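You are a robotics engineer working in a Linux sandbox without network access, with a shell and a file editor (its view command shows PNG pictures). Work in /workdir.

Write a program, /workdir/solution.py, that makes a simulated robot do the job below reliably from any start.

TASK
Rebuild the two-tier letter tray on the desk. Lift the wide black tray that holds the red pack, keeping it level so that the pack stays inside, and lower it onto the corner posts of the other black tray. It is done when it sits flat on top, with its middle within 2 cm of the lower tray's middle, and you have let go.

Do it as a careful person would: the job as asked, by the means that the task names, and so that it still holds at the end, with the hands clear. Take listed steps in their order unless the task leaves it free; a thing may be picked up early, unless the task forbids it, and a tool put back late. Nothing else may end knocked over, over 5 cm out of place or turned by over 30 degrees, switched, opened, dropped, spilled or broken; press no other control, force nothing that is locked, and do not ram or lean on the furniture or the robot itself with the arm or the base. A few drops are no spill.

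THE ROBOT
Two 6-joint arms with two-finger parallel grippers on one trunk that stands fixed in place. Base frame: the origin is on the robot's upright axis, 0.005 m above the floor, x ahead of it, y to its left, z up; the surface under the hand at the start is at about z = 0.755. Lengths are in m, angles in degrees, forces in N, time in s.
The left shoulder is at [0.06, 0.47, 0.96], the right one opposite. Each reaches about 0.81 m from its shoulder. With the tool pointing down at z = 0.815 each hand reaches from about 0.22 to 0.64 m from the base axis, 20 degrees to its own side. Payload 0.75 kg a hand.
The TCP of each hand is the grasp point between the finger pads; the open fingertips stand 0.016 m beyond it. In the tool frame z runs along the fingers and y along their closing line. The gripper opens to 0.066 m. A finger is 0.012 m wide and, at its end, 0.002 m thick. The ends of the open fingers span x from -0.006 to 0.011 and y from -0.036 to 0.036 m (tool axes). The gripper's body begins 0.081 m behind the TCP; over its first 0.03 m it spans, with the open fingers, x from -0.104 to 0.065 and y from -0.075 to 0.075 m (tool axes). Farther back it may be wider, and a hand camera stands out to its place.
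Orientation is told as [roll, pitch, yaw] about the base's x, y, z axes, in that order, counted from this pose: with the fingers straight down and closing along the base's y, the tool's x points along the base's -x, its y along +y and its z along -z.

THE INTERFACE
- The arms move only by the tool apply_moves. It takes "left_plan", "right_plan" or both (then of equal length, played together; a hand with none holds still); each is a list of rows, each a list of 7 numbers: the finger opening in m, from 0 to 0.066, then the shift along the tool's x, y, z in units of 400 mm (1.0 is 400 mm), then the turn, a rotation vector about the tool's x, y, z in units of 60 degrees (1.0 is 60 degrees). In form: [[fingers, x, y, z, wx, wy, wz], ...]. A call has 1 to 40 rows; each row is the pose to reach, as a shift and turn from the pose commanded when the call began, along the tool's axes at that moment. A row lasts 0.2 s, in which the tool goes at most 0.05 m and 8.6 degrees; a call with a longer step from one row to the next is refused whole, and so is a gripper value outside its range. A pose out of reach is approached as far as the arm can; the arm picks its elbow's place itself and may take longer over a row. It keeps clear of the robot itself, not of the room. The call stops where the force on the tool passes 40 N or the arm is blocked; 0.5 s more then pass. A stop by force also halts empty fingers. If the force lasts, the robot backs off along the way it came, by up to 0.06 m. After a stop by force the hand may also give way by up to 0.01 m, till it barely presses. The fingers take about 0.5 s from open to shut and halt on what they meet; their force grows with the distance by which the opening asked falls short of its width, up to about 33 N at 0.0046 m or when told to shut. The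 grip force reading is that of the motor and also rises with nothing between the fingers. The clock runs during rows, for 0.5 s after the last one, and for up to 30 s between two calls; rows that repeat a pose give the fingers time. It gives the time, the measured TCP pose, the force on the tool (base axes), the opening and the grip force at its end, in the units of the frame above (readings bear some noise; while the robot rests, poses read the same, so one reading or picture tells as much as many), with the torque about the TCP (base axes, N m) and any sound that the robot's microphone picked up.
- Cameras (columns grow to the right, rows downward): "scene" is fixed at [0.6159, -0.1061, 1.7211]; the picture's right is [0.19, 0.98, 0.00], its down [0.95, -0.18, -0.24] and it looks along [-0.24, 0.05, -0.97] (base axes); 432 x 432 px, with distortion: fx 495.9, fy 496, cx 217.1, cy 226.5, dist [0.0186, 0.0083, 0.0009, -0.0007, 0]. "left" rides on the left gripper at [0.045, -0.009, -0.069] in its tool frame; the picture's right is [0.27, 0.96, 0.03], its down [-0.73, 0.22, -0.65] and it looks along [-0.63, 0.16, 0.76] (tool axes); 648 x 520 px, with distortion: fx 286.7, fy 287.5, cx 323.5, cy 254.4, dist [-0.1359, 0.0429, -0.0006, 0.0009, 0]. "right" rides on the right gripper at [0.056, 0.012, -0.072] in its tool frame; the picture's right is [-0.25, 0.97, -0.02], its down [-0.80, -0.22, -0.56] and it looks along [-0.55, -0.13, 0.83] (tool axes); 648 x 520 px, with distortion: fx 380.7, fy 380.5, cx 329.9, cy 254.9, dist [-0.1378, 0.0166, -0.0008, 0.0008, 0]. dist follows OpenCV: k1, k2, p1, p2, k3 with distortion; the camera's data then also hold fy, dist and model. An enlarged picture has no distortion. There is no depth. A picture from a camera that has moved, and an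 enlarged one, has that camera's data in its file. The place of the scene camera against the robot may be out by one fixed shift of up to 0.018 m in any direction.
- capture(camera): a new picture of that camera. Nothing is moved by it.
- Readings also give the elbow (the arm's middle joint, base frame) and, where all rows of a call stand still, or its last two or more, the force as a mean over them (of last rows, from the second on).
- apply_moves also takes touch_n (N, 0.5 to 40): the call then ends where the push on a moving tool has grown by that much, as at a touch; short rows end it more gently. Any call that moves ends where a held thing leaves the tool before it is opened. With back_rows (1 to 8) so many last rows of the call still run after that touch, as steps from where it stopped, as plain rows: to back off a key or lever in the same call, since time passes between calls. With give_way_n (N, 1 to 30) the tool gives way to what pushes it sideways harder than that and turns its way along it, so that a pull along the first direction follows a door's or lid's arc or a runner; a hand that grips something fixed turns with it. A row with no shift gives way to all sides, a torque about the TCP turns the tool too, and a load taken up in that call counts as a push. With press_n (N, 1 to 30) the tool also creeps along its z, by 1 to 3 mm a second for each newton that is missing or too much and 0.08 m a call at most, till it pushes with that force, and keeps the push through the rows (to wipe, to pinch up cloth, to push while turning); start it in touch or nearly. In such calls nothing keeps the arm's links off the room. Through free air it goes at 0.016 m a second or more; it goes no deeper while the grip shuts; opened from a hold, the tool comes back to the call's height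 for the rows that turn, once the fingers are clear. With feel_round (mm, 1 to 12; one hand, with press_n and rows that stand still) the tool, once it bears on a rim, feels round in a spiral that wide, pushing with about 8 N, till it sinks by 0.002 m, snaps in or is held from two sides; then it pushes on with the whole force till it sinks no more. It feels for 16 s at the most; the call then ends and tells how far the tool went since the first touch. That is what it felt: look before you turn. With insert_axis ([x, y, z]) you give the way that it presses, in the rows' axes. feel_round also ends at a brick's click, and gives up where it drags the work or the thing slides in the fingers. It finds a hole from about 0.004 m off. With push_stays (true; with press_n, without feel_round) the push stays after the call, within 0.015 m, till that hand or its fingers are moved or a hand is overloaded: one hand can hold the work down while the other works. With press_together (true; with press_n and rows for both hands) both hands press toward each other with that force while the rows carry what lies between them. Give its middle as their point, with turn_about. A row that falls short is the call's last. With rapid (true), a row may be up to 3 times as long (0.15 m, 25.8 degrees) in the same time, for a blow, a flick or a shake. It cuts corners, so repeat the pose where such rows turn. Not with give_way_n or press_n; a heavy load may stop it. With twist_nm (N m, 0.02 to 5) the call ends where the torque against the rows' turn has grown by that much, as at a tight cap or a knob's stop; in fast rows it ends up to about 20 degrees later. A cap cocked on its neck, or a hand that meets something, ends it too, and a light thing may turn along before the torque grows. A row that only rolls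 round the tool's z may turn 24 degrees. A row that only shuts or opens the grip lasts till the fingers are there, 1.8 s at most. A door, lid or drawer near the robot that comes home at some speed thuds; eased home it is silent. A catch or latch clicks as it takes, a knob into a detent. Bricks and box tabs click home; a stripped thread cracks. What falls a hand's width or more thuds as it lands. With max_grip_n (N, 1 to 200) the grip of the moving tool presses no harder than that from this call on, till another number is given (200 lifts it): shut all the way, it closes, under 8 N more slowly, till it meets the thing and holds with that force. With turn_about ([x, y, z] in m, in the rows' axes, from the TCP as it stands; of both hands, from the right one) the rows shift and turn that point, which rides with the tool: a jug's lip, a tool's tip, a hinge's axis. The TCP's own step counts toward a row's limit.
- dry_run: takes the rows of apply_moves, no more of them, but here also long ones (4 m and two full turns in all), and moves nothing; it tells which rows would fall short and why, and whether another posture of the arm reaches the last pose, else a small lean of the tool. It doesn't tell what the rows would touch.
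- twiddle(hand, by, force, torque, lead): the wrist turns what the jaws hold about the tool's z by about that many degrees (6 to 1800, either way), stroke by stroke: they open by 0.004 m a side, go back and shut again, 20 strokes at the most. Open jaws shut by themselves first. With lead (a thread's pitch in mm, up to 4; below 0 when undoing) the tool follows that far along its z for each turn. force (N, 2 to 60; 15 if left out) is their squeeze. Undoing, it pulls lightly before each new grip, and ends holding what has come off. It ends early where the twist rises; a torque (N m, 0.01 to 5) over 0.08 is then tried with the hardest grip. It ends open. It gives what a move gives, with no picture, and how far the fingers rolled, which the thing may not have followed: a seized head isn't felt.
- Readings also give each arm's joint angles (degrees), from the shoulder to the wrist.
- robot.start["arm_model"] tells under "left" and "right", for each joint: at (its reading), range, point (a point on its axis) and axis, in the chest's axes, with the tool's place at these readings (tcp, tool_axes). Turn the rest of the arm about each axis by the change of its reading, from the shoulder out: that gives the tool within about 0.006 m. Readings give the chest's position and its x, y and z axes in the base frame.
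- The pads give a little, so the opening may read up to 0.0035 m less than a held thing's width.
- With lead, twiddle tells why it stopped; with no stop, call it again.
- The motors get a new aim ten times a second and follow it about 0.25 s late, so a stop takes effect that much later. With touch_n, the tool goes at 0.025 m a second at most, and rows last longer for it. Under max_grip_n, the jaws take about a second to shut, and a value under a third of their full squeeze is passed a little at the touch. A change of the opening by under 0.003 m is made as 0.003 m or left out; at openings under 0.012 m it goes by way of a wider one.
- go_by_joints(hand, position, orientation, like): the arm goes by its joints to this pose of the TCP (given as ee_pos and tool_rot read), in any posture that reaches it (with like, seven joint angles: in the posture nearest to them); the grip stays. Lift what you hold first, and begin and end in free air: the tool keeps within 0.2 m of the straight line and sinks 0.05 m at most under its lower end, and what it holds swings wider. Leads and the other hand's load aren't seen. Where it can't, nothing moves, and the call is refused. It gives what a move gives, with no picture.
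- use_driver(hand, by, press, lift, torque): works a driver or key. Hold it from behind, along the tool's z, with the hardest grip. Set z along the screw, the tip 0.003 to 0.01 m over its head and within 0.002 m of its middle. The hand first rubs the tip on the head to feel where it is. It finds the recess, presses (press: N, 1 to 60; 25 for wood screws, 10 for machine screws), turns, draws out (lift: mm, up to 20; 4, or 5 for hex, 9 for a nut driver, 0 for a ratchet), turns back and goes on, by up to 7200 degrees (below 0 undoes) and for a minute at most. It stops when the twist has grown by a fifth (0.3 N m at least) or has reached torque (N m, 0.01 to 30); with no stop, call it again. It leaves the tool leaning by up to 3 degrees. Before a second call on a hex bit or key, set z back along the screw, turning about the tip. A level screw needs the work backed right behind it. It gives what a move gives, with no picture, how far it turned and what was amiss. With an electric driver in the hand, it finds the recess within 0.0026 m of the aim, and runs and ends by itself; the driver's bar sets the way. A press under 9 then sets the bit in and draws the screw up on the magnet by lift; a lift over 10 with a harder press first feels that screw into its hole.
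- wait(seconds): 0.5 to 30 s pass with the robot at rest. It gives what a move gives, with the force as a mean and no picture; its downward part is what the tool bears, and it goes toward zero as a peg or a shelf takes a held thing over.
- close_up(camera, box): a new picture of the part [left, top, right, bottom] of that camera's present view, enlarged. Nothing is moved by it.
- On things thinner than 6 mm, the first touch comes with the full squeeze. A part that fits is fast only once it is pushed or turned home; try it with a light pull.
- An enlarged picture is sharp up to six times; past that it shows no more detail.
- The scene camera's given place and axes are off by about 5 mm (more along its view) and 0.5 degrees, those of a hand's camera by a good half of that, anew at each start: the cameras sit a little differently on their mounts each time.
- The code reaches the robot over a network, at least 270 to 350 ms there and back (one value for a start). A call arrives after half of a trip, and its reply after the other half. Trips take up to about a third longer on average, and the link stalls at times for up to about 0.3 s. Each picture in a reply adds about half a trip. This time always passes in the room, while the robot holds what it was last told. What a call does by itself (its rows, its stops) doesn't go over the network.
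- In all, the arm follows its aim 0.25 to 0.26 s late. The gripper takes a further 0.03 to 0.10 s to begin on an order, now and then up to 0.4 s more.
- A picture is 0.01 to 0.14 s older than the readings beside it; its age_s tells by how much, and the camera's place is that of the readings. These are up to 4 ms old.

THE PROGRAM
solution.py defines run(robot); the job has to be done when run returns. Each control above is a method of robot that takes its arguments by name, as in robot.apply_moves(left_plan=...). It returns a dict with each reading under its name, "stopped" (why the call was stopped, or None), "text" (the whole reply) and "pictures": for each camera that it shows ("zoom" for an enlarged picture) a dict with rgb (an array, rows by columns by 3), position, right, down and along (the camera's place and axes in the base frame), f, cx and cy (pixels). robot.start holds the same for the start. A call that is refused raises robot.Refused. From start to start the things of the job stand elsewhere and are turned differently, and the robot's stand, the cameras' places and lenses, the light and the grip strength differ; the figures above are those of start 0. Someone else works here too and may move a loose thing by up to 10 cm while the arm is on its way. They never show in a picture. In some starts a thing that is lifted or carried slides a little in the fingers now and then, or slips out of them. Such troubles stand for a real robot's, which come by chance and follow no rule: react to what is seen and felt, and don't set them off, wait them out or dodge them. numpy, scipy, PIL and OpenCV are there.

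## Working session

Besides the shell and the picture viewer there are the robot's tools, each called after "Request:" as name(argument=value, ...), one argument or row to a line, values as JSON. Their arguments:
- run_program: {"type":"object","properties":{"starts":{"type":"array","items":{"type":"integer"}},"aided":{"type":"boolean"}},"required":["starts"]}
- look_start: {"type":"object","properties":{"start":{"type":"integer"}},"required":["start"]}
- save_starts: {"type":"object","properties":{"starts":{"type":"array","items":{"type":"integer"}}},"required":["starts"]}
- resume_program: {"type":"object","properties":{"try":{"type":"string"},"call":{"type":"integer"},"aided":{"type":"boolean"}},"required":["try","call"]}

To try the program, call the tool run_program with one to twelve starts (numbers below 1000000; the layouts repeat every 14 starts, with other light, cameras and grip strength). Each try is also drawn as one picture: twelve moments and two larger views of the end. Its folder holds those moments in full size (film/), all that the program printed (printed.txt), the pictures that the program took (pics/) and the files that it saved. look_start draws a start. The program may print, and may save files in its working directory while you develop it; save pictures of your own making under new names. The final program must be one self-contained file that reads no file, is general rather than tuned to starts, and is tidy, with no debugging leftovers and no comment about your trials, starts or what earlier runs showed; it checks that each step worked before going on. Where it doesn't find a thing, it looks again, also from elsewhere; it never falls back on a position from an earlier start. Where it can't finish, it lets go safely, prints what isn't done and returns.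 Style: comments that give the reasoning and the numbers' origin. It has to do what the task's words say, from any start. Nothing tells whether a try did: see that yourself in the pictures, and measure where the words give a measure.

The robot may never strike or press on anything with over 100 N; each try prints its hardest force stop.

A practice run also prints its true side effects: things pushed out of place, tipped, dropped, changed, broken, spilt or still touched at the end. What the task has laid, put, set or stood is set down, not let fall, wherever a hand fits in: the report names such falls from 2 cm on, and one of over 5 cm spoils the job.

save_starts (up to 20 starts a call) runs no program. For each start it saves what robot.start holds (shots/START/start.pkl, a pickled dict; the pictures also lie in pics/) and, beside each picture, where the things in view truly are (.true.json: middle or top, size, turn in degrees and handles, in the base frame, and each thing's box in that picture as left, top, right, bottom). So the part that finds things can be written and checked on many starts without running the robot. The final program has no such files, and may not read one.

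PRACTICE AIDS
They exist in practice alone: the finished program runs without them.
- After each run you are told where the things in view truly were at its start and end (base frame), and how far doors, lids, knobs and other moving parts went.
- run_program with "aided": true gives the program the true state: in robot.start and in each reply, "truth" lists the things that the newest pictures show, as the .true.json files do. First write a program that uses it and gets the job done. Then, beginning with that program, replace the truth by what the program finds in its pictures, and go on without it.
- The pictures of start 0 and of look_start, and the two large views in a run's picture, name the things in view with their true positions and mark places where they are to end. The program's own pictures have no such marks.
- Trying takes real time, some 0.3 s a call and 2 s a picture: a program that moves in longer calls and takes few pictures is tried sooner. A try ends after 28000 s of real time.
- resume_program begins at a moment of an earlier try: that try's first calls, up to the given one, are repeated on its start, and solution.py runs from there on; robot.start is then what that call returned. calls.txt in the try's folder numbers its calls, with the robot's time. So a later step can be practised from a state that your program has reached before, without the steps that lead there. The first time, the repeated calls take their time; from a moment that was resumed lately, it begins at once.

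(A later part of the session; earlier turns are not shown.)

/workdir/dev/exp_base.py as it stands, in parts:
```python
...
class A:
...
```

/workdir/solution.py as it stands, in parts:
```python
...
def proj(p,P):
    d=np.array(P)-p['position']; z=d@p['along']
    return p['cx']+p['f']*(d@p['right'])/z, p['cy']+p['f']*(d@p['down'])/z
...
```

View /workdir/v/z.png

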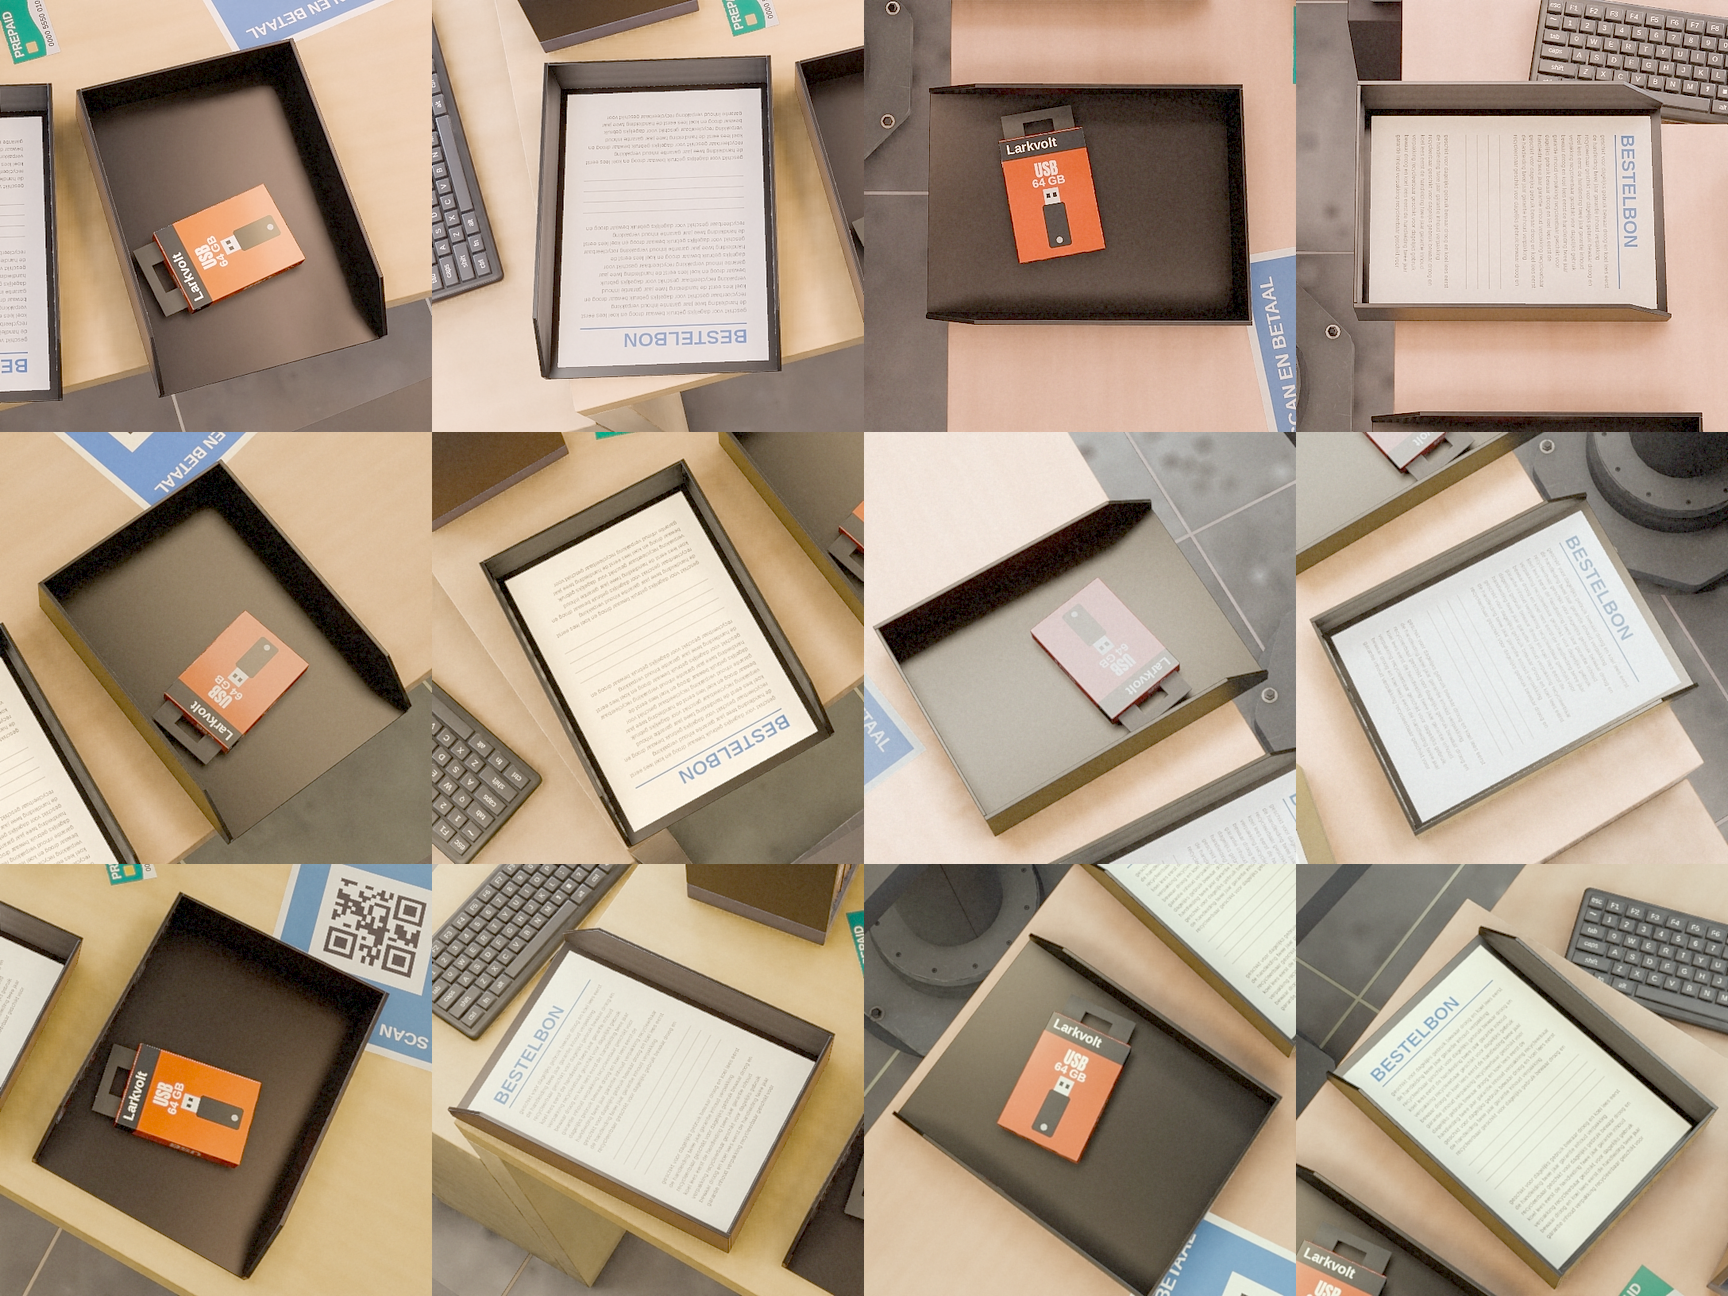

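View /workdir/v/z2.png

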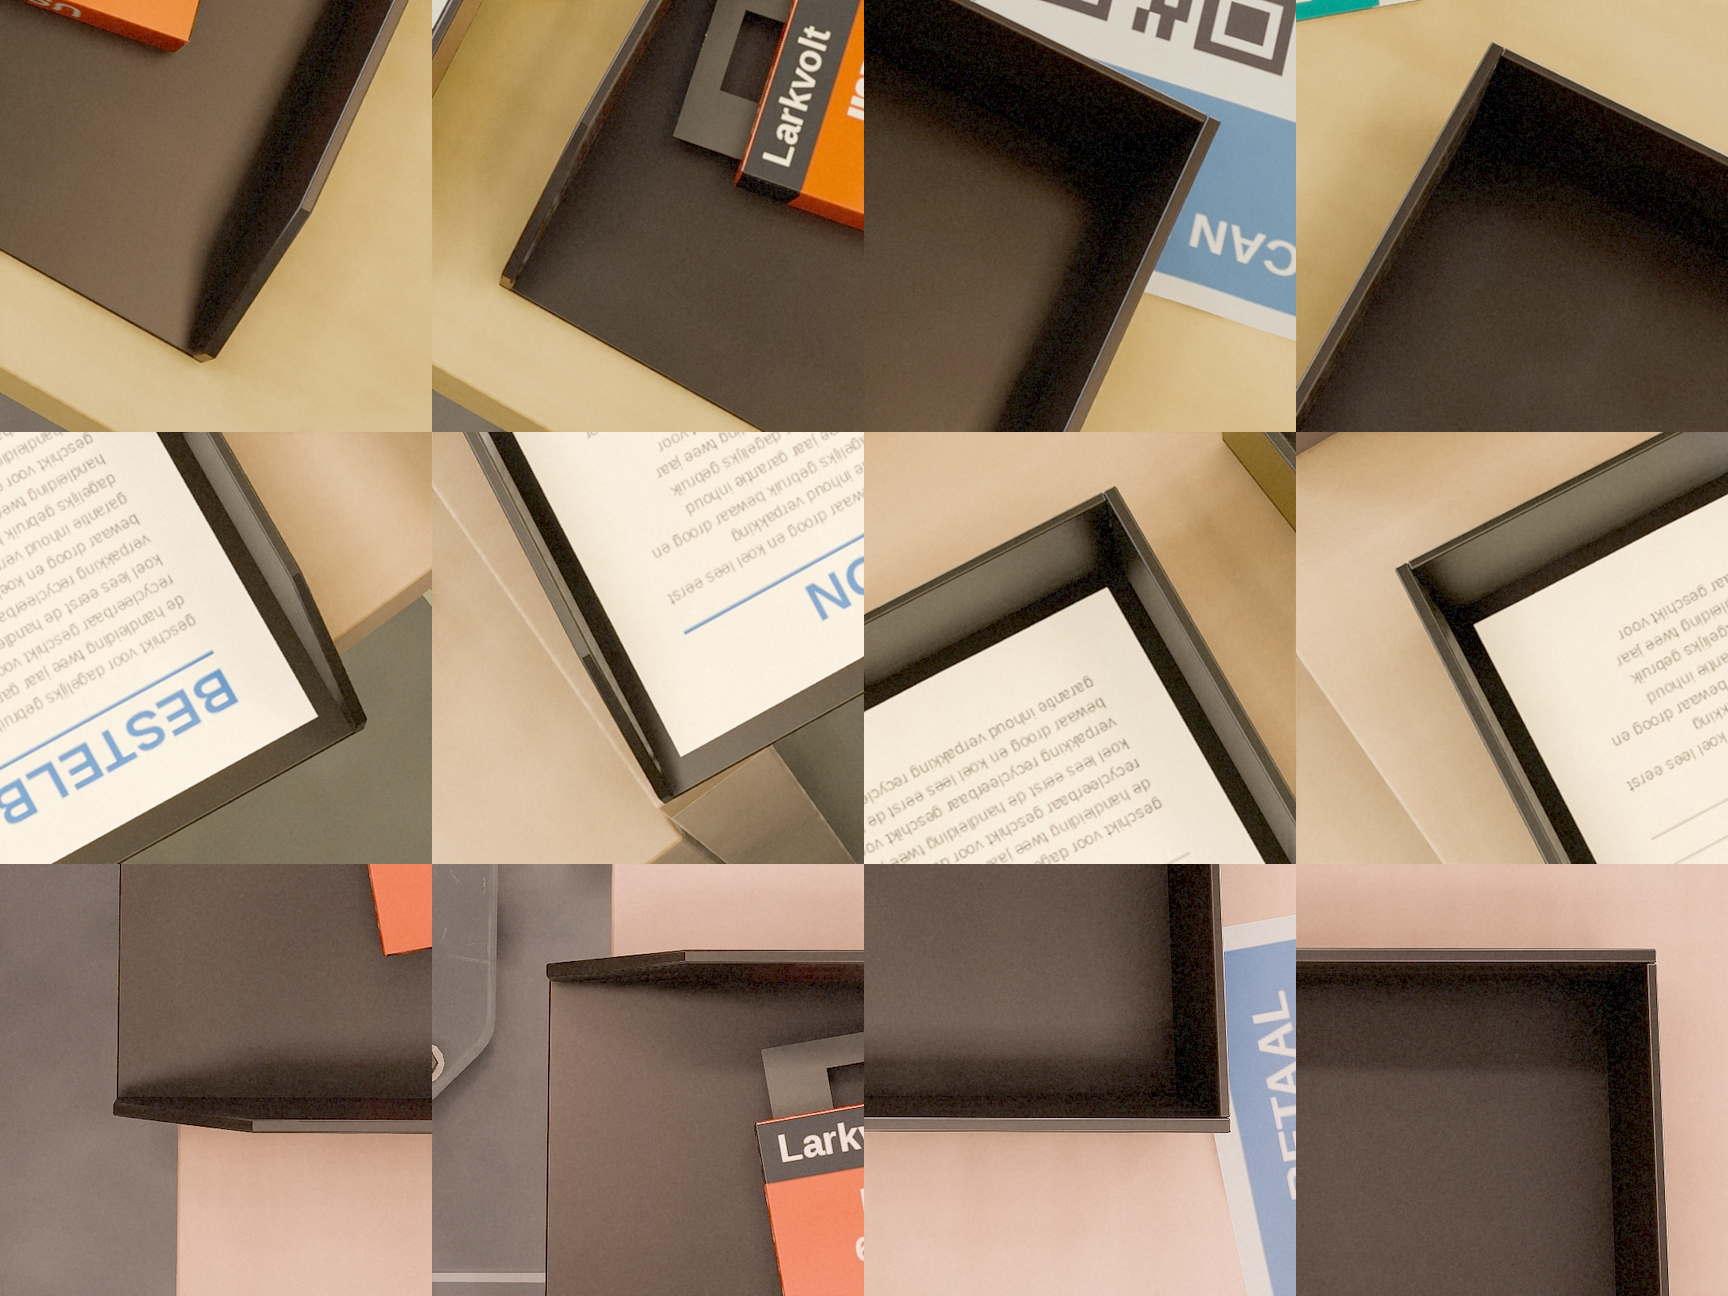

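```bash
cd /workdir && cat > dev/p1_geometry.py <<'E'
import itertools

import cv2
import numpy as np
from scipy import ndimage
from scipy.spatial.transform import Rotation

# ---------------------------------------------------------------------------
# Poses: 4 x 4 matrices; lengths in m, angles in degrees.
# ---------------------------------------------------------------------------


def pose(at=(0, 0, 0), turn=(0, 0, 0)):
    """The pose at a place, turned by a rotation vector."""
    T = np.eye(4)
    T[:3, :3] = cv2.Rodrigues(np.radians(np.asarray(turn, float)))[0]
    T[:3, 3] = at
    return T


def inv(T):
    return np.linalg.inv(T)


def carry(T, points):
    return np.asarray(points) @ T[:3, :3].T + T[:3, 3]


def nudged(T, step):
    """T shifted by step[:3] and turned about its origin by step[3:] (base axes)."""
    out = pose(turn=step[3:]) @ T
    out[:3, 3] = T[:3, 3] + step[:3]
    return out


def step_to(A, B):
    """The step for which nudged(A, step) is B."""
    turn = Rotation.from_matrix(B[:3, :3] @ A[:3, :3].T).as_rotvec(degrees=True)
    return np.r_[B[:3, 3] - A[:3, 3], turn]


def raised(T, height):
    return pose((0, 0, height)) @ T


def yaw_of(T):
    return np.degrees(np.arctan2(T[1, 0], T[0, 0]))


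def tilt_of(T):
    return np.degrees(np.arccos(np.clip(T[2, 2], -1, 1)))


def wrapped(angle):
    return (angle + 180) % 360 - 180


def norm(v):
    return np.linalg.norm(v, axis=-1)


def box(low, high):
    """A convex solid as rows (normal, offset): inside, normal . p + offset <= 0."""
    return np.c_[np.r_[np.eye(3), -np.eye(3)], np.r_[-np.asarray(high), low]]


def face(normal, point):
    normal = np.asarray(normal) / norm(normal)
    return [np.r_[normal, -normal @ point]]


def placed(solids, T):
    return [solid @ inv(T) for solid in solids]


def hidden(eye, points, solids):
    """Which points lie behind one of the solids, seen from the eye."""
    out = np.zeros(len(points), bool)
    for solid in solids:
        rate = (points - eye) @ solid[:, :3].T + 1e-12
        meet = -(solid[:, :3] @ eye + solid[:, 3]) / rate
        enter = np.where(rate < 0, meet, 0).max(1)
        leave = np.where(rate > 0, meet, 1).min(1)
        out |= enter < leave
    return out


# ---------------------------------------------------------------------------
# The tray, an A4 letter tray measured in close-ups. Its origin is the middle
# of its underside; x runs from the open end to the back wall, z up.
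# ---------------------------------------------------------------------------

HALF_LENGTH, HALF_WIDTH, HEIGHT = 0.160, 0.118, 0.060
SIDE_WALL, BACK_WALL, FLOOR = 0.0045, 0.003, 0.003     # thicknesses
BEVEL_LENGTH, NOSE_HEIGHT = 0.048, 0.021               # side walls at the open end


def tray_shape():
    """The tray's convex edges (pairs of points) and its convex parts."""
    x, y, z = HALF_LENGTH, HALF_WIDTH, HEIGHT
    inner = y - SIDE_WALL
    outline = [(-x, 0), (-x, NOSE_HEIGHT), (BEVEL_LENGTH - x, z), (x, z), (x, 0), (-x, 0)]
    edges = []
    for side in (-1, 1):
        for across, line in ((y, outline), (inner, outline[:4])):
            corners = [(a, side * across, b) for a, b in line]
            edges += zip(corners, corners[1:])
    for a, b in ((-x, 0), (-x, FLOOR), (x, 0), (x, z), (x - BACK_WALL, z)):
        edges.append(((a, -inner, b), (a, inner, b)))
    bevel = face((NOSE_HEIGHT - z, 0, BEVEL_LENGTH), (-x, 0, NOSE_HEIGHT))
    parts = [box((-x, -y, 0), (x, y, FLOOR)),
             box((x - BACK_WALL, -y, 0), (x, y, z)),
             np.r_[box((-x, -y, 0), (x, -inner, z)), bevel],
             np.r_[box((-x, inner, 0), (x, y, z)), bevel]]
    return np.array(edges), parts


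TRAY_EDGES, TRAY_PARTS = tray_shape()
E
cat > dev/p2_vision.py <<'E'


# ---------------------------------------------------------------------------
# Seeing
# ---------------------------------------------------------------------------


class View:
    """A picture, its camera, and the solids that are known to be in the way."""

    def __init__(self, picture, blockers=()):
        self.rgb = np.asarray(picture["rgb"])
        # The square root brings out the faint edges between black faces.
        self.tones = np.sqrt(self.rgb.astype(np.float32) + 6)
        self.eye = np.array(picture["position"], float)
        self.axes = np.array([picture[k] for k in ("right", "down", "along")], float)
        self.focal = np.array([picture["f"], picture.get("fy", picture["f"])], float)
        self.centre = np.array([picture["cx"], picture["cy"]], float)
        self.lens = np.array(picture.get("dist", np.zeros(5)), float)
        self.size = np.array(self.rgb.shape[1::-1])
        self.blockers = list(blockers)

    def project(self, points):
        """Pixels of points; far outside the picture for those out of the lens's field."""
        local = (points - self.eye) @ self.axes.T
        depth = np.maximum(local[..., 2], 1e-3)
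        x, y = local[..., 0] / depth, local[..., 1] / depth
        k1, k2, p1, p2, k3 = self.lens
        r2 = x * x + y * y
        gain = 1 + r2 * (k1 + r2 * (k2 + r2 * k3))
        bent = np.stack([x * gain + 2 * p1 * x * y + p2 * (r2 + 2 * x * x),
                         y * gain + 2 * p2 * x * y + p1 * (r2 + 2 * y * y)], -1)
        # Past about 58 degrees off the axis the lens polynomial may fold back.
        return np.where((r2 < 2.5)[..., None], bent * self.focal + self.centre, -1e4)

    def holds(self, pixels, margin=0):
        return ((pixels >= margin) & (pixels <= self.size - 1 - margin)).all(-1)

    def sample(self, pixels, image=None):
        image = self.tones if image is None else image
        return cv2.remap(image, pixels.astype(np.float32), None, cv2.INTER_LINEAR,
                         borderMode=cv2.BORDER_REPLICATE)

    def pixels_per_m(self, point):
        return self.focal[0] / norm(point - self.eye)


PIECE = 12          # px of edge that are averaged into one measurement
FINE = 0.5          # px between the samples across an edge


def edge_pieces(view, T):
    """The visible pieces of a tray's edges: their pixels, their normals, how they
    move with a step of the tray, and whether they are part of its outline (then
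    the normal points outward)."""
    points, ways = [], []
    for a, b in carry(T, TRAY_EDGES):
        way = (b - a) / norm(b - a)
        sight = (a + b) / 2 - view.eye
        seen_length = norm(np.cross(b - a, sight)) / norm(sight)
        n = min(int(seen_length * view.pixels_per_m((a + b) / 2) / PIECE + 0.3), 80)
        points += [a + (b - a) * (k + 0.5) / n for k in range(n)]
        ways += [way] * n
    points, ways = np.array(points), np.array(ways)
    sights = (points - view.eye) / norm(points - view.eye)[:, None]
    parts = placed(TRAY_PARTS, T)
    # Tested 1 mm ahead of the edge, so that the edge does not hide itself.
    keep = view.holds(view.project(points), PIECE / 2)
    keep &= ~hidden(view.eye, points - 0.001 * sights, parts + view.blockers)
    points, ways, sights = points[keep], ways[keep], sights[keep]

    aside = np.cross(ways, sights)
    aside *= 2e-4 / norm(aside)[:, None]
    free = [~hidden(view.eye, view.eye + 9 * (points + s * aside - view.eye), parts)
            for s in (1, -1)]
    aside[free[1]] *= -1
    pixels = view.project(points)
    normals = (view.project(points + 1e-4 * ways) - pixels)[:, ::-1] * (1, -1)
    normals /= norm(normals)[:, None] + 1e-12
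    normals *= np.sign(((view.project(points + aside) - pixels) * normals).sum(1))[:, None]
    by_shift = np.stack([((view.project(points + 1e-5 * e) - pixels) * normals).sum(1) / 1e-5
                         for e in np.eye(3)], 1)
    by_turn = np.radians(np.cross(points - T[:3, 3], by_shift))
    return pixels, normals, np.c_[by_shift, by_turn], free[0] | free[1]


def edge_peaks(view, pixels, normals, outline, offsets):
    """For each piece and offset along its normal: how clearly the picture has an
    edge there (0 to 1), and that edge's exact offset."""
    along = normals[:, ::-1] * (1, -1)
    across = pixels[:, None] + normals[:, None] * offsets[:, None]
    strip = np.mean([view.sample(across + k * along[:, None])
                     for k in np.linspace(-0.45, 0.45, 8) * PIECE], 0)
    slope = ndimage.gaussian_filter1d(strip, 0.6 / FINE, axis=1, order=1) / FINE
    size = np.sqrt((slope ** 2).mean(2))
    before, after = np.roll(size, 1, 1), np.roll(size, -1, 1)
    peak = (size > before) & (size >= after) & view.holds(across, 1)
    peak[:, [0, -1]] = False
    exact = offsets + FINE * peak * (after - before) / (2 * (2 * size - before - after) + 1e-9)
    # An edge has to stand out from the grain, and from the halo that a camera's
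    # sharpening draws within 3 px of a stronger edge.
    grain = 3 * np.percentile(size, 30) + 0.02
    halo = 0.3 * ndimage.maximum_filter1d(size, int(6 / FINE) + 1, axis=1)
    clear = np.maximum(size - np.maximum(halo, 0.7 * grain), 0)
    strength = peak * clear / (clear + 3 * grain)
    # A black tray is seldom lighter than what lies beyond its outline.
    return strength * np.where(outline[:, None] & (slope.mean(2) < 0), 0.3, 1), exact


class Fit:
    """A tray's pose; the share of its visible outline that pictures confirm; and
    how far (m) its corners may be off, going by the edges that were found."""

    def __init__(self, T, support=0.0, doubt=np.inf, score=0.0):
        self.T, self.support, self.doubt, self.score = T, support, doubt, score


def fit_once(views, T, expected, spread, reach, tries):
    """Moves the model from T onto the edges that lie within reach (px).

    For small steps the edges move in proportion to the step, so many random first
    guesses are drawn to the edges at once, by a pull that narrows by halves. That
    keeps the fit from settling on the wrong face of a wall."""
    offsets = np.arange(-reach, reach + FINE, FINE)
    found = []
    for view in views:
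        pixels, normals, motion, outline = edge_pieces(view, T)
        if len(pixels):
            found.append((motion, outline, *edge_peaks(view, pixels, normals, outline, offsets)))
    if sum(f[1].sum() for f in found) < 10:
        return Fit(T)
    motion, outline, strength, exact = (np.concatenate(f) for f in zip(*found))
    share = np.where(outline, 1.0, 0.5)
    products = (motion[:, :, None] * motion[:, None]).reshape(-1, 36)
    prior, home = np.diag(1 / np.square(spread)), step_to(T, expected)
    scatter = inv(prior + products.mean(0).reshape(6, 6) / (reach / 5) ** 2)
    steps = np.random.default_rng(0).normal(size=(tries, 6)) @ np.linalg.cholesky(scatter).T
    steps[0] = 0
    rows = np.arange(len(motion)) * len(offsets)

    def cells(steps):
        at = np.rint((steps @ motion.T + reach) / FINE)
        return rows + np.clip(at, 0, len(offsets) - 1).astype(int)

    for width in [w for w in (5.6, 2.8, 1.4) if w <= reach / 5] + [0.7]:
        kernel = np.exp(-0.5 * ((offsets[:, None] - offsets) / width) ** 2)
        pull = (strength @ kernel).ravel()
        aim = ((strength * exact) @ kernel).ravel() / (pull + 1e-9)
        for _ in range(5):
            at = cells(steps)
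            weight = share * pull[at] / (pull[at] + 0.15) / width ** 2
            stiffness = (weight @ products).reshape(-1, 6, 6) + prior
            load = (weight * aim[at]) @ motion + prior @ home
            steps = np.linalg.solve(stiffness, load[..., None])[..., 0]
    met = pull[cells(steps)]
    score = np.log1p(met / 0.15) @ share - 0.5 * (((steps - home) / spread) ** 2).sum(1)
    best = score.argmax()
    variance = np.diag(inv(stiffness[best]))
    doubt = np.sqrt(variance[:3].sum() + variance[3:].sum() * np.radians(HALF_LENGTH) ** 2)
    return Fit(nudged(T, steps[best]), (met[best][outline] > 0.1).mean(), doubt,
               score[best] / share.sum())


def fit_tray(views, expected, shift, turn, tilt=None, lift=None):
    """The tray near an expected pose, from which it may well differ by shift (m)
    and turn, and by tilt and lift where these are known better."""
    tilt, lift = tilt or turn, lift or shift
    spread = np.array([shift, shift, lift, tilt, tilt, turn])
    scale = max(view.pixels_per_m(expected[:3, 3]) for view in views)
    reach = int(np.clip(2 * scale * (shift + np.radians(turn) * HALF_WIDTH), 8, 70))
    fit = Fit(expected)
    for reach, tries in ((reach, 200), (max(reach // 3, 8), 100), (5, 1)):
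        fit = fit_once(views, fit.T, expected, spread, reach, tries)
    return fit


def tray_guesses(view, floor_z, count):
    """Level poses at which the picture shows a dark-rimmed box of a tray's size.

    For each heading the picture is laid out flat, once at the height of the rim and
    once at that of the underside, so that the outline becomes rows and columns."""
    cell = 0.004
    ticks = np.arange(-190, 191) * cell              # covers all that the arms reach
    flat = np.stack(np.meshgrid(ticks, ticks, [0.0], indexing="ij"), -1)[:, :, 0]
    middle = np.array([0.45, 0, floor_z])
    grey = cv2.GaussianBlur(view.tones.mean(2), (0, 0), 0.8)
    maps = [view.sample(view.project(flat + middle + (0, 0, z)), grey) for z in (0, HEIGHT)]
    halves = [round(HALF_LENGTH / cell), round(HALF_WIDTH / cell)]
    guesses = []
    for yaw in range(0, 180, 3):
        frame = pose(middle, (0, 0, yaw))
        eye = carry(inv(frame), view.eye)
        warp = cv2.getRotationMatrix2D((190, 190), -yaw, 1)
        turned = [cv2.warpAffine(m, warp, m.shape, borderMode=cv2.BORDER_REPLICATE) for m in maps]
        walls, ends = {}, {}
        for axis, side in itertools.product((0, 1), (-1, 1)):
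            low, high = (np.tanh(np.maximum(side * np.gradient(m, axis=axis), 0) / 0.5)
                         for m in turned)
            # Seen from outside, a wall's outline is its foot; from inside, its rim.
            outside = np.expand_dims(side * (eye[axis] - ticks) > 0, 1 - axis)
            for store, edge in ((walls, np.where(outside, low, high)), (ends, low)):
                line = ndimage.uniform_filter1d(edge, 2 * halves[1 - axis], axis=1 - axis)
                store[axis, side] = np.roll(np.sqrt(line + 0.01), -side * halves[axis], axis)
        for back in (1, -1):
            score = walls[1, 1] + walls[1, -1] + walls[0, back] + 0.6 * ends[0, -back]
            tops = np.argwhere((score == cv2.dilate(score, np.ones((9, 9)))) & (score > 1.8))
            guesses += [(score[i, j], frame @ pose(flat[i, j], (0, 0, 90 - 90 * back)))
                        for i, j in tops]
    chosen = []
    for _, T in sorted(guesses, key=lambda guess: -guess[0]):
        if all(norm(T[:3, 3] - C[:3, 3]) > 0.025 or abs(wrapped(yaw_of(T) - yaw_of(C))) > 12
               for C in chosen):
            chosen.append(T)
            if len(chosen) == count:
                break
    return chosen
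E
cat > dev/lib.py <<'E'
import glob,pickle,json,time,sys,re
for f in sorted(glob.glob('/workdir/dev/p[0-9]_*.py')): exec(compile(open(f).read(),f,'exec'))
np.set_printoptions(precision=2,suppress=True,linewidth=200,floatmode='fixed',sign=' ')
def truthT(things,n):
    t=[t for t in things if n in t['name']][0]; yaw=t['yaw']
    return pose((*t['centre'][:2],t['foot_top_z'][0]),(0,0,yaw))
def draw(view,Ts,k=1,text=''):
    im=(255*(view.rgb[:,:,::-1]/255.)**0.55).astype(np.uint8); im=cv2.resize(im,None,fx=k,fy=k,interpolation=cv2.INTER_CUBIC)
    for T in Ts:
        px,n,_,o=edge_pieces(view,T)
        for p,nn,oo in zip(px,n,o):
            t=nn[::-1]*(1,-1)*2.5
            a,b=[tuple(np.rint((((p+s*t)+.5)*k-.5)*16).astype(int).tolist()) for s in(-1,1)]
            cv2.line(im,a,b,(0,255,0) if oo else (255,255,0),1,cv2.LINE_AA,4)
    cv2.putText(im,text,(5,22),0,.7,(0,0,255),2)
    return im
def sheet(ims,n,name='v/z.png'):
    h=max(i.shape[0] for i in ims); w=max(i.shape[1] for i in ims)
    ims=[cv2.copyMakeBorder(i,0,h-i.shape[0],0,w-i.shape[1],0) for i in ims]
    while len(ims)%n: ims.append(ims[0]*0)
    cv2.imwrite(name,np.vstack([np.hstack(ims[i:i+n]) for i in range(0,len(ims),n)]))
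MM=np.array([1000,1000,1000,1,1,1])
E
cat > dev/t1.py <<'E'
exec(open('/workdir/dev/lib.py').read())
res={}
for s in (0,4,5,6,7,10,11,13,14,15,16,17):
    log=pickle.load(open(f'runs/005_start{s}/log.pkl','rb'))
    V=[View(list(o['pictures'].values())[0]) for _,o in log]; tr=log[0][1]['truth']
    t=time.time(); G=tray_guesses(V[0],.76,8); t1=time.time()-t
    F=[fit_tray([V[0]],g,.008,2,.5,.015) for g in G]; t2=time.time()-t
    print(s,'t %.1f %.1f'%(t1,t2),np.array([f.score for f in F]),np.array([f.support for f in F]))
    for n,i in(('upper',1),('lower',6)):
        T=truthT(tr,n); k=np.argmin([norm(step_to(T,f.T)*MM) for f in F])
        f1=fit_tray([V[i]],F[k].T,.008,3); f2=fit_tray(V[i+1:i+5],f1.T,.004,2)
        res[s,n]=f2.T
        print('  ',n,k,step_to(T,f2.T)*MM,'z1-z4',step_to(f2.T,f1.T)*MM,'%.2f %.2f %.2f %.2f'%(f1.support,f2.support,f1.doubt*1e3,f2.doubt*1e3))
pickle.dump(res,open('dev/res1.pkl','wb'))
E
python3 dev/t1.py
```

```text
0 t 1.2 1.4 [ 1.19  0.99  0.90  0.53  0.81  0.49  0.39  0.00] [ 0.93  0.89  0.91  0.46  0.78  0.33  0.27  0.00]
   upper 0 [-16.75  -5.95  10.89  -0.06  -0.06  -0.15] z1-z4 [-0.88 -3.96 -6.45 -2.84  1.29 -0.29] 0.90 0.95 1.10 0.23
   lower 2 [-19.07  -4.59   4.14   0.25   2.55  -0.33] z1-z4 [-0.22 -0.35  1.21  0.38 -0.05 -0.01] 0.80 0.76 1.06 0.24
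4 t 1.2 1.4 [ 1.32  0.99  1.29  1.08  0.43  0.00  1.11  0.42] [ 1.00  0.84  0.96  0.89  0.30  0.00  0.75  0.27]
   upper 2 [ -2.10 -13.27   4.00  -0.44  -0.67   0.22] z1-z4 [-0.30  0.50  1.16  0.61  0.02  0.04] 1.00 0.99 1.12 0.25
   lower 0 [ -2.90 -12.71   2.64  -0.49  -0.26   0.39] z1-z4 [ 0.41  0.41 -0.62 -0.01 -0.50  0.04] 1.00 0.92 1.16 0.26
5 t 1.1 1.3 [ 1.38  1.11  0.99  1.05  0.89  0.89  0.71  0.74] [ 0.96  0.95  0.80  0.73  0.70  0.59  0.67  0.53]
   upper 0 [ 3.14 14.42  0.46  0.34 -0.73  0.07] z1-z4 [-0.46  0.00 -0.66 -0.19  0.75 -0.06] 1.00 1.00 1.81 0.37
   lower 1 [ 2.00 15.75  1.51  0.31 -0.48  0.04] z1-z4 [-0.52 -0.30  1.25 -0.16  0.17 -0.04] 0.90 0.93 1.21 0.26
6 t 1.2 1.4 [ 1.25  1.01  0.96  1.14  0.98  0.72  0.87  0.85] [ 1.00  0.75  0.75  0.91  0.82  0.79  0.76  0.67]
   upper 0 [ 9.34 14.89  2.98  0.33 -0.24  0.11] z1-z4 [ 0.23  0.42  0.51  0.14 -0.63  0.09] 0.98 0.94 1.21 0.27
   lower 3 [ 9.46 15.64  2.94  0.58 -0.34 -0.27] z1-z4 [ 0.06 -0.25  1.35 -0.10 -0.21  0.04] 0.98 0.98 1.33 0.28
7 t 1.2 1.3 [ 1.18  0.89  1.02  0.66  0.75  0.72  0.00  0.63] [ 0.86  0.78  0.89  0.57  0.78  0.56  0.00  0.57]
   upper 0 [12.34 -6.99 -1.42 -0.61 -0.23 -0.28] z1-z4 [-1.04  0.74 -2.58  0.57  0.52  0.09] 1.00 0.83 1.77 0.40
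   lower 4 [12.35 -6.47 -3.39 -0.29 -0.07 -0.20] z1-z4 [ -4.97   3.63 -16.54  -0.27   0.34  -0.04] 0.97 0.78 1.36 0.29
10 t 1.2 1.4 [ 1.17  1.09  1.02  0.96  0.97  0.70  0.68  0.75] [ 0.95  0.86  0.89  0.87  0.78  0.54  0.51  0.60]
   upper 1 [-5.38 -7.19  4.14 -0.47 -0.33 -0.20] z1-z4 [ 0.24  0.26  0.29  0.22 -0.56  0.11] 1.00 0.93 1.33 0.30
   lower 0 [-5.92 -6.81  2.23 -0.59 -0.30  0.09] z1-z4 [ 0.00  0.57  0.58  0.43 -0.29  0.14] 0.99 0.98 2.14 0.43
11 t 1.2 1.3 [ 0.86  0.97  0.76  0.74  0.64  0.70  0.80  0.59] [ 0.70  0.72  0.75  0.65  0.70  0.55  0.75  0.55]
   upper 1 [ 9.02  2.53  3.18  0.18  0.13 -0.55] z1-z4 [ 0.44 -0.80 -1.39 -0.02  0.05 -0.08] 1.00 0.94 1.49 0.31
   lower 4 [10.03  2.87  4.06  0.18 -0.00 -0.56] z1-z4 [ 0.41 -0.14  0.50 -0.07 -0.42  0.13] 0.68 0.77 2.10 0.31
13 t 1.2 1.4 [ 1.24  1.01  0.86  0.72  0.68  0.00  1.12  0.70] [ 0.98  0.72  0.86  0.64  0.53  0.00  1.00  0.67]
   upper 0 [ 5.77 -3.92  8.71 -0.45  0.11 -0.09] z1-z4 [ 0.07  0.17  0.57  0.57 -0.19 -0.04] 0.98 0.95 1.11 0.24
   lower 2 [ 6.92 -3.53  6.47 -0.23  0.09 -0.33] z1-z4 [ -5.38   4.58 -15.43  -0.24   0.12   0.02] 0.94 0.84 1.18 0.25
14 t 1.0 1.2 [ 1.43  1.05  0.88  1.05  1.08  0.78  0.61  0.69] [ 1.00  0.95  0.77  0.77  0.78  0.73  0.52  0.62]
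   upper 0 [-2.03  5.91  3.04 -0.18  0.23 -0.37] z1-z4 [ 0.23  0.50 -1.03  0.33 -0.21  0.08] 1.00 0.97 1.27 0.28
   lower 1 [-1.18  7.44  3.36 -0.02  0.41 -0.38] z1-z4 [ 0.01  0.24 -0.29  0.04 -0.04 -0.01] 0.99 0.95 1.03 0.21
15 t 1.2 1.4 [ 0.84  0.90  0.94  1.10  0.82  0.70  0.74  0.88] [ 0.71  0.80  0.71  0.85  0.62  0.56  0.66  0.78]
   upper 1 [-4.70  2.30 13.08 -0.51  0.19  0.17] z1-z4 [-0.24  0.04  0.36  0.44 -0.09 -0.07] 0.80 0.76 1.47 0.29
   lower 3 [-3.27  2.63  9.09 -0.80  1.14 -0.25] z1-z4 [ 0.40 -0.59  1.50 -0.41 -0.74 -0.08] 0.87 0.81 1.18 0.25
16 t 1.2 1.4 [ 1.11  0.98  0.71  0.82  0.71  0.00  0.00  0.30] [ 0.79  0.77  0.57  0.71  0.71  0.00  0.00  0.33]
   upper 0 [-3.97  3.39  2.02  0.72  0.60 -0.31] z1-z4 [-0.20  0.19  0.82  0.44 -0.03 -0.12] 0.97 0.90 0.97 0.35
   lower 3 [-2.46  4.86  7.71  0.75  0.75 -0.05] z1-z4 [ 0.39 -0.49  2.33 -0.46 -0.54 -0.02] 0.76 0.88 1.20 0.22
17 t 1.0 1.2 [ 1.29  1.08  0.64  1.11  0.78  0.72  0.56  0.66] [ 0.98  0.84  0.66  0.75  0.64  0.83  0.91  0.92]
   upper 0 [-2.85 12.13 -7.33  0.63 -0.40  0.30] z1-z4 [ 0.35 -0.21 -1.33  0.11  0.14 -0.01] 0.87 0.82 1.44 0.32
   lower 1 [-3.20 13.16 -4.26  1.28 -0.02 -0.27] z1-z4 [ 0.64  0.37 -1.78 -0.55 -0.39 -0.05] 0.95 0.94 1.42 0.31
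```

```bash
cd /workdir && cat > dev/t2.py <<'E'
exec(open('/workdir/dev/lib.py').read())
res=pickle.load(open('dev/res1.pkl','rb')); ims=[]
for s,n in ((0,'lower'),(15,'upper'),(7,'lower')):
    log=pickle.load(open(f'runs/005_start{s}/log.pkl','rb'))
    V=[View(list(o['pictures'].values())[0]) for _,o in log]; i=1 if n=='upper' else 6
    ims+=[draw(v,[res[s,n]],1,f'{s} {n}') for v in V[i:i+4]]
sheet(ims,4)
E
python3 dev/t2.py
```

```text
(no output)
```

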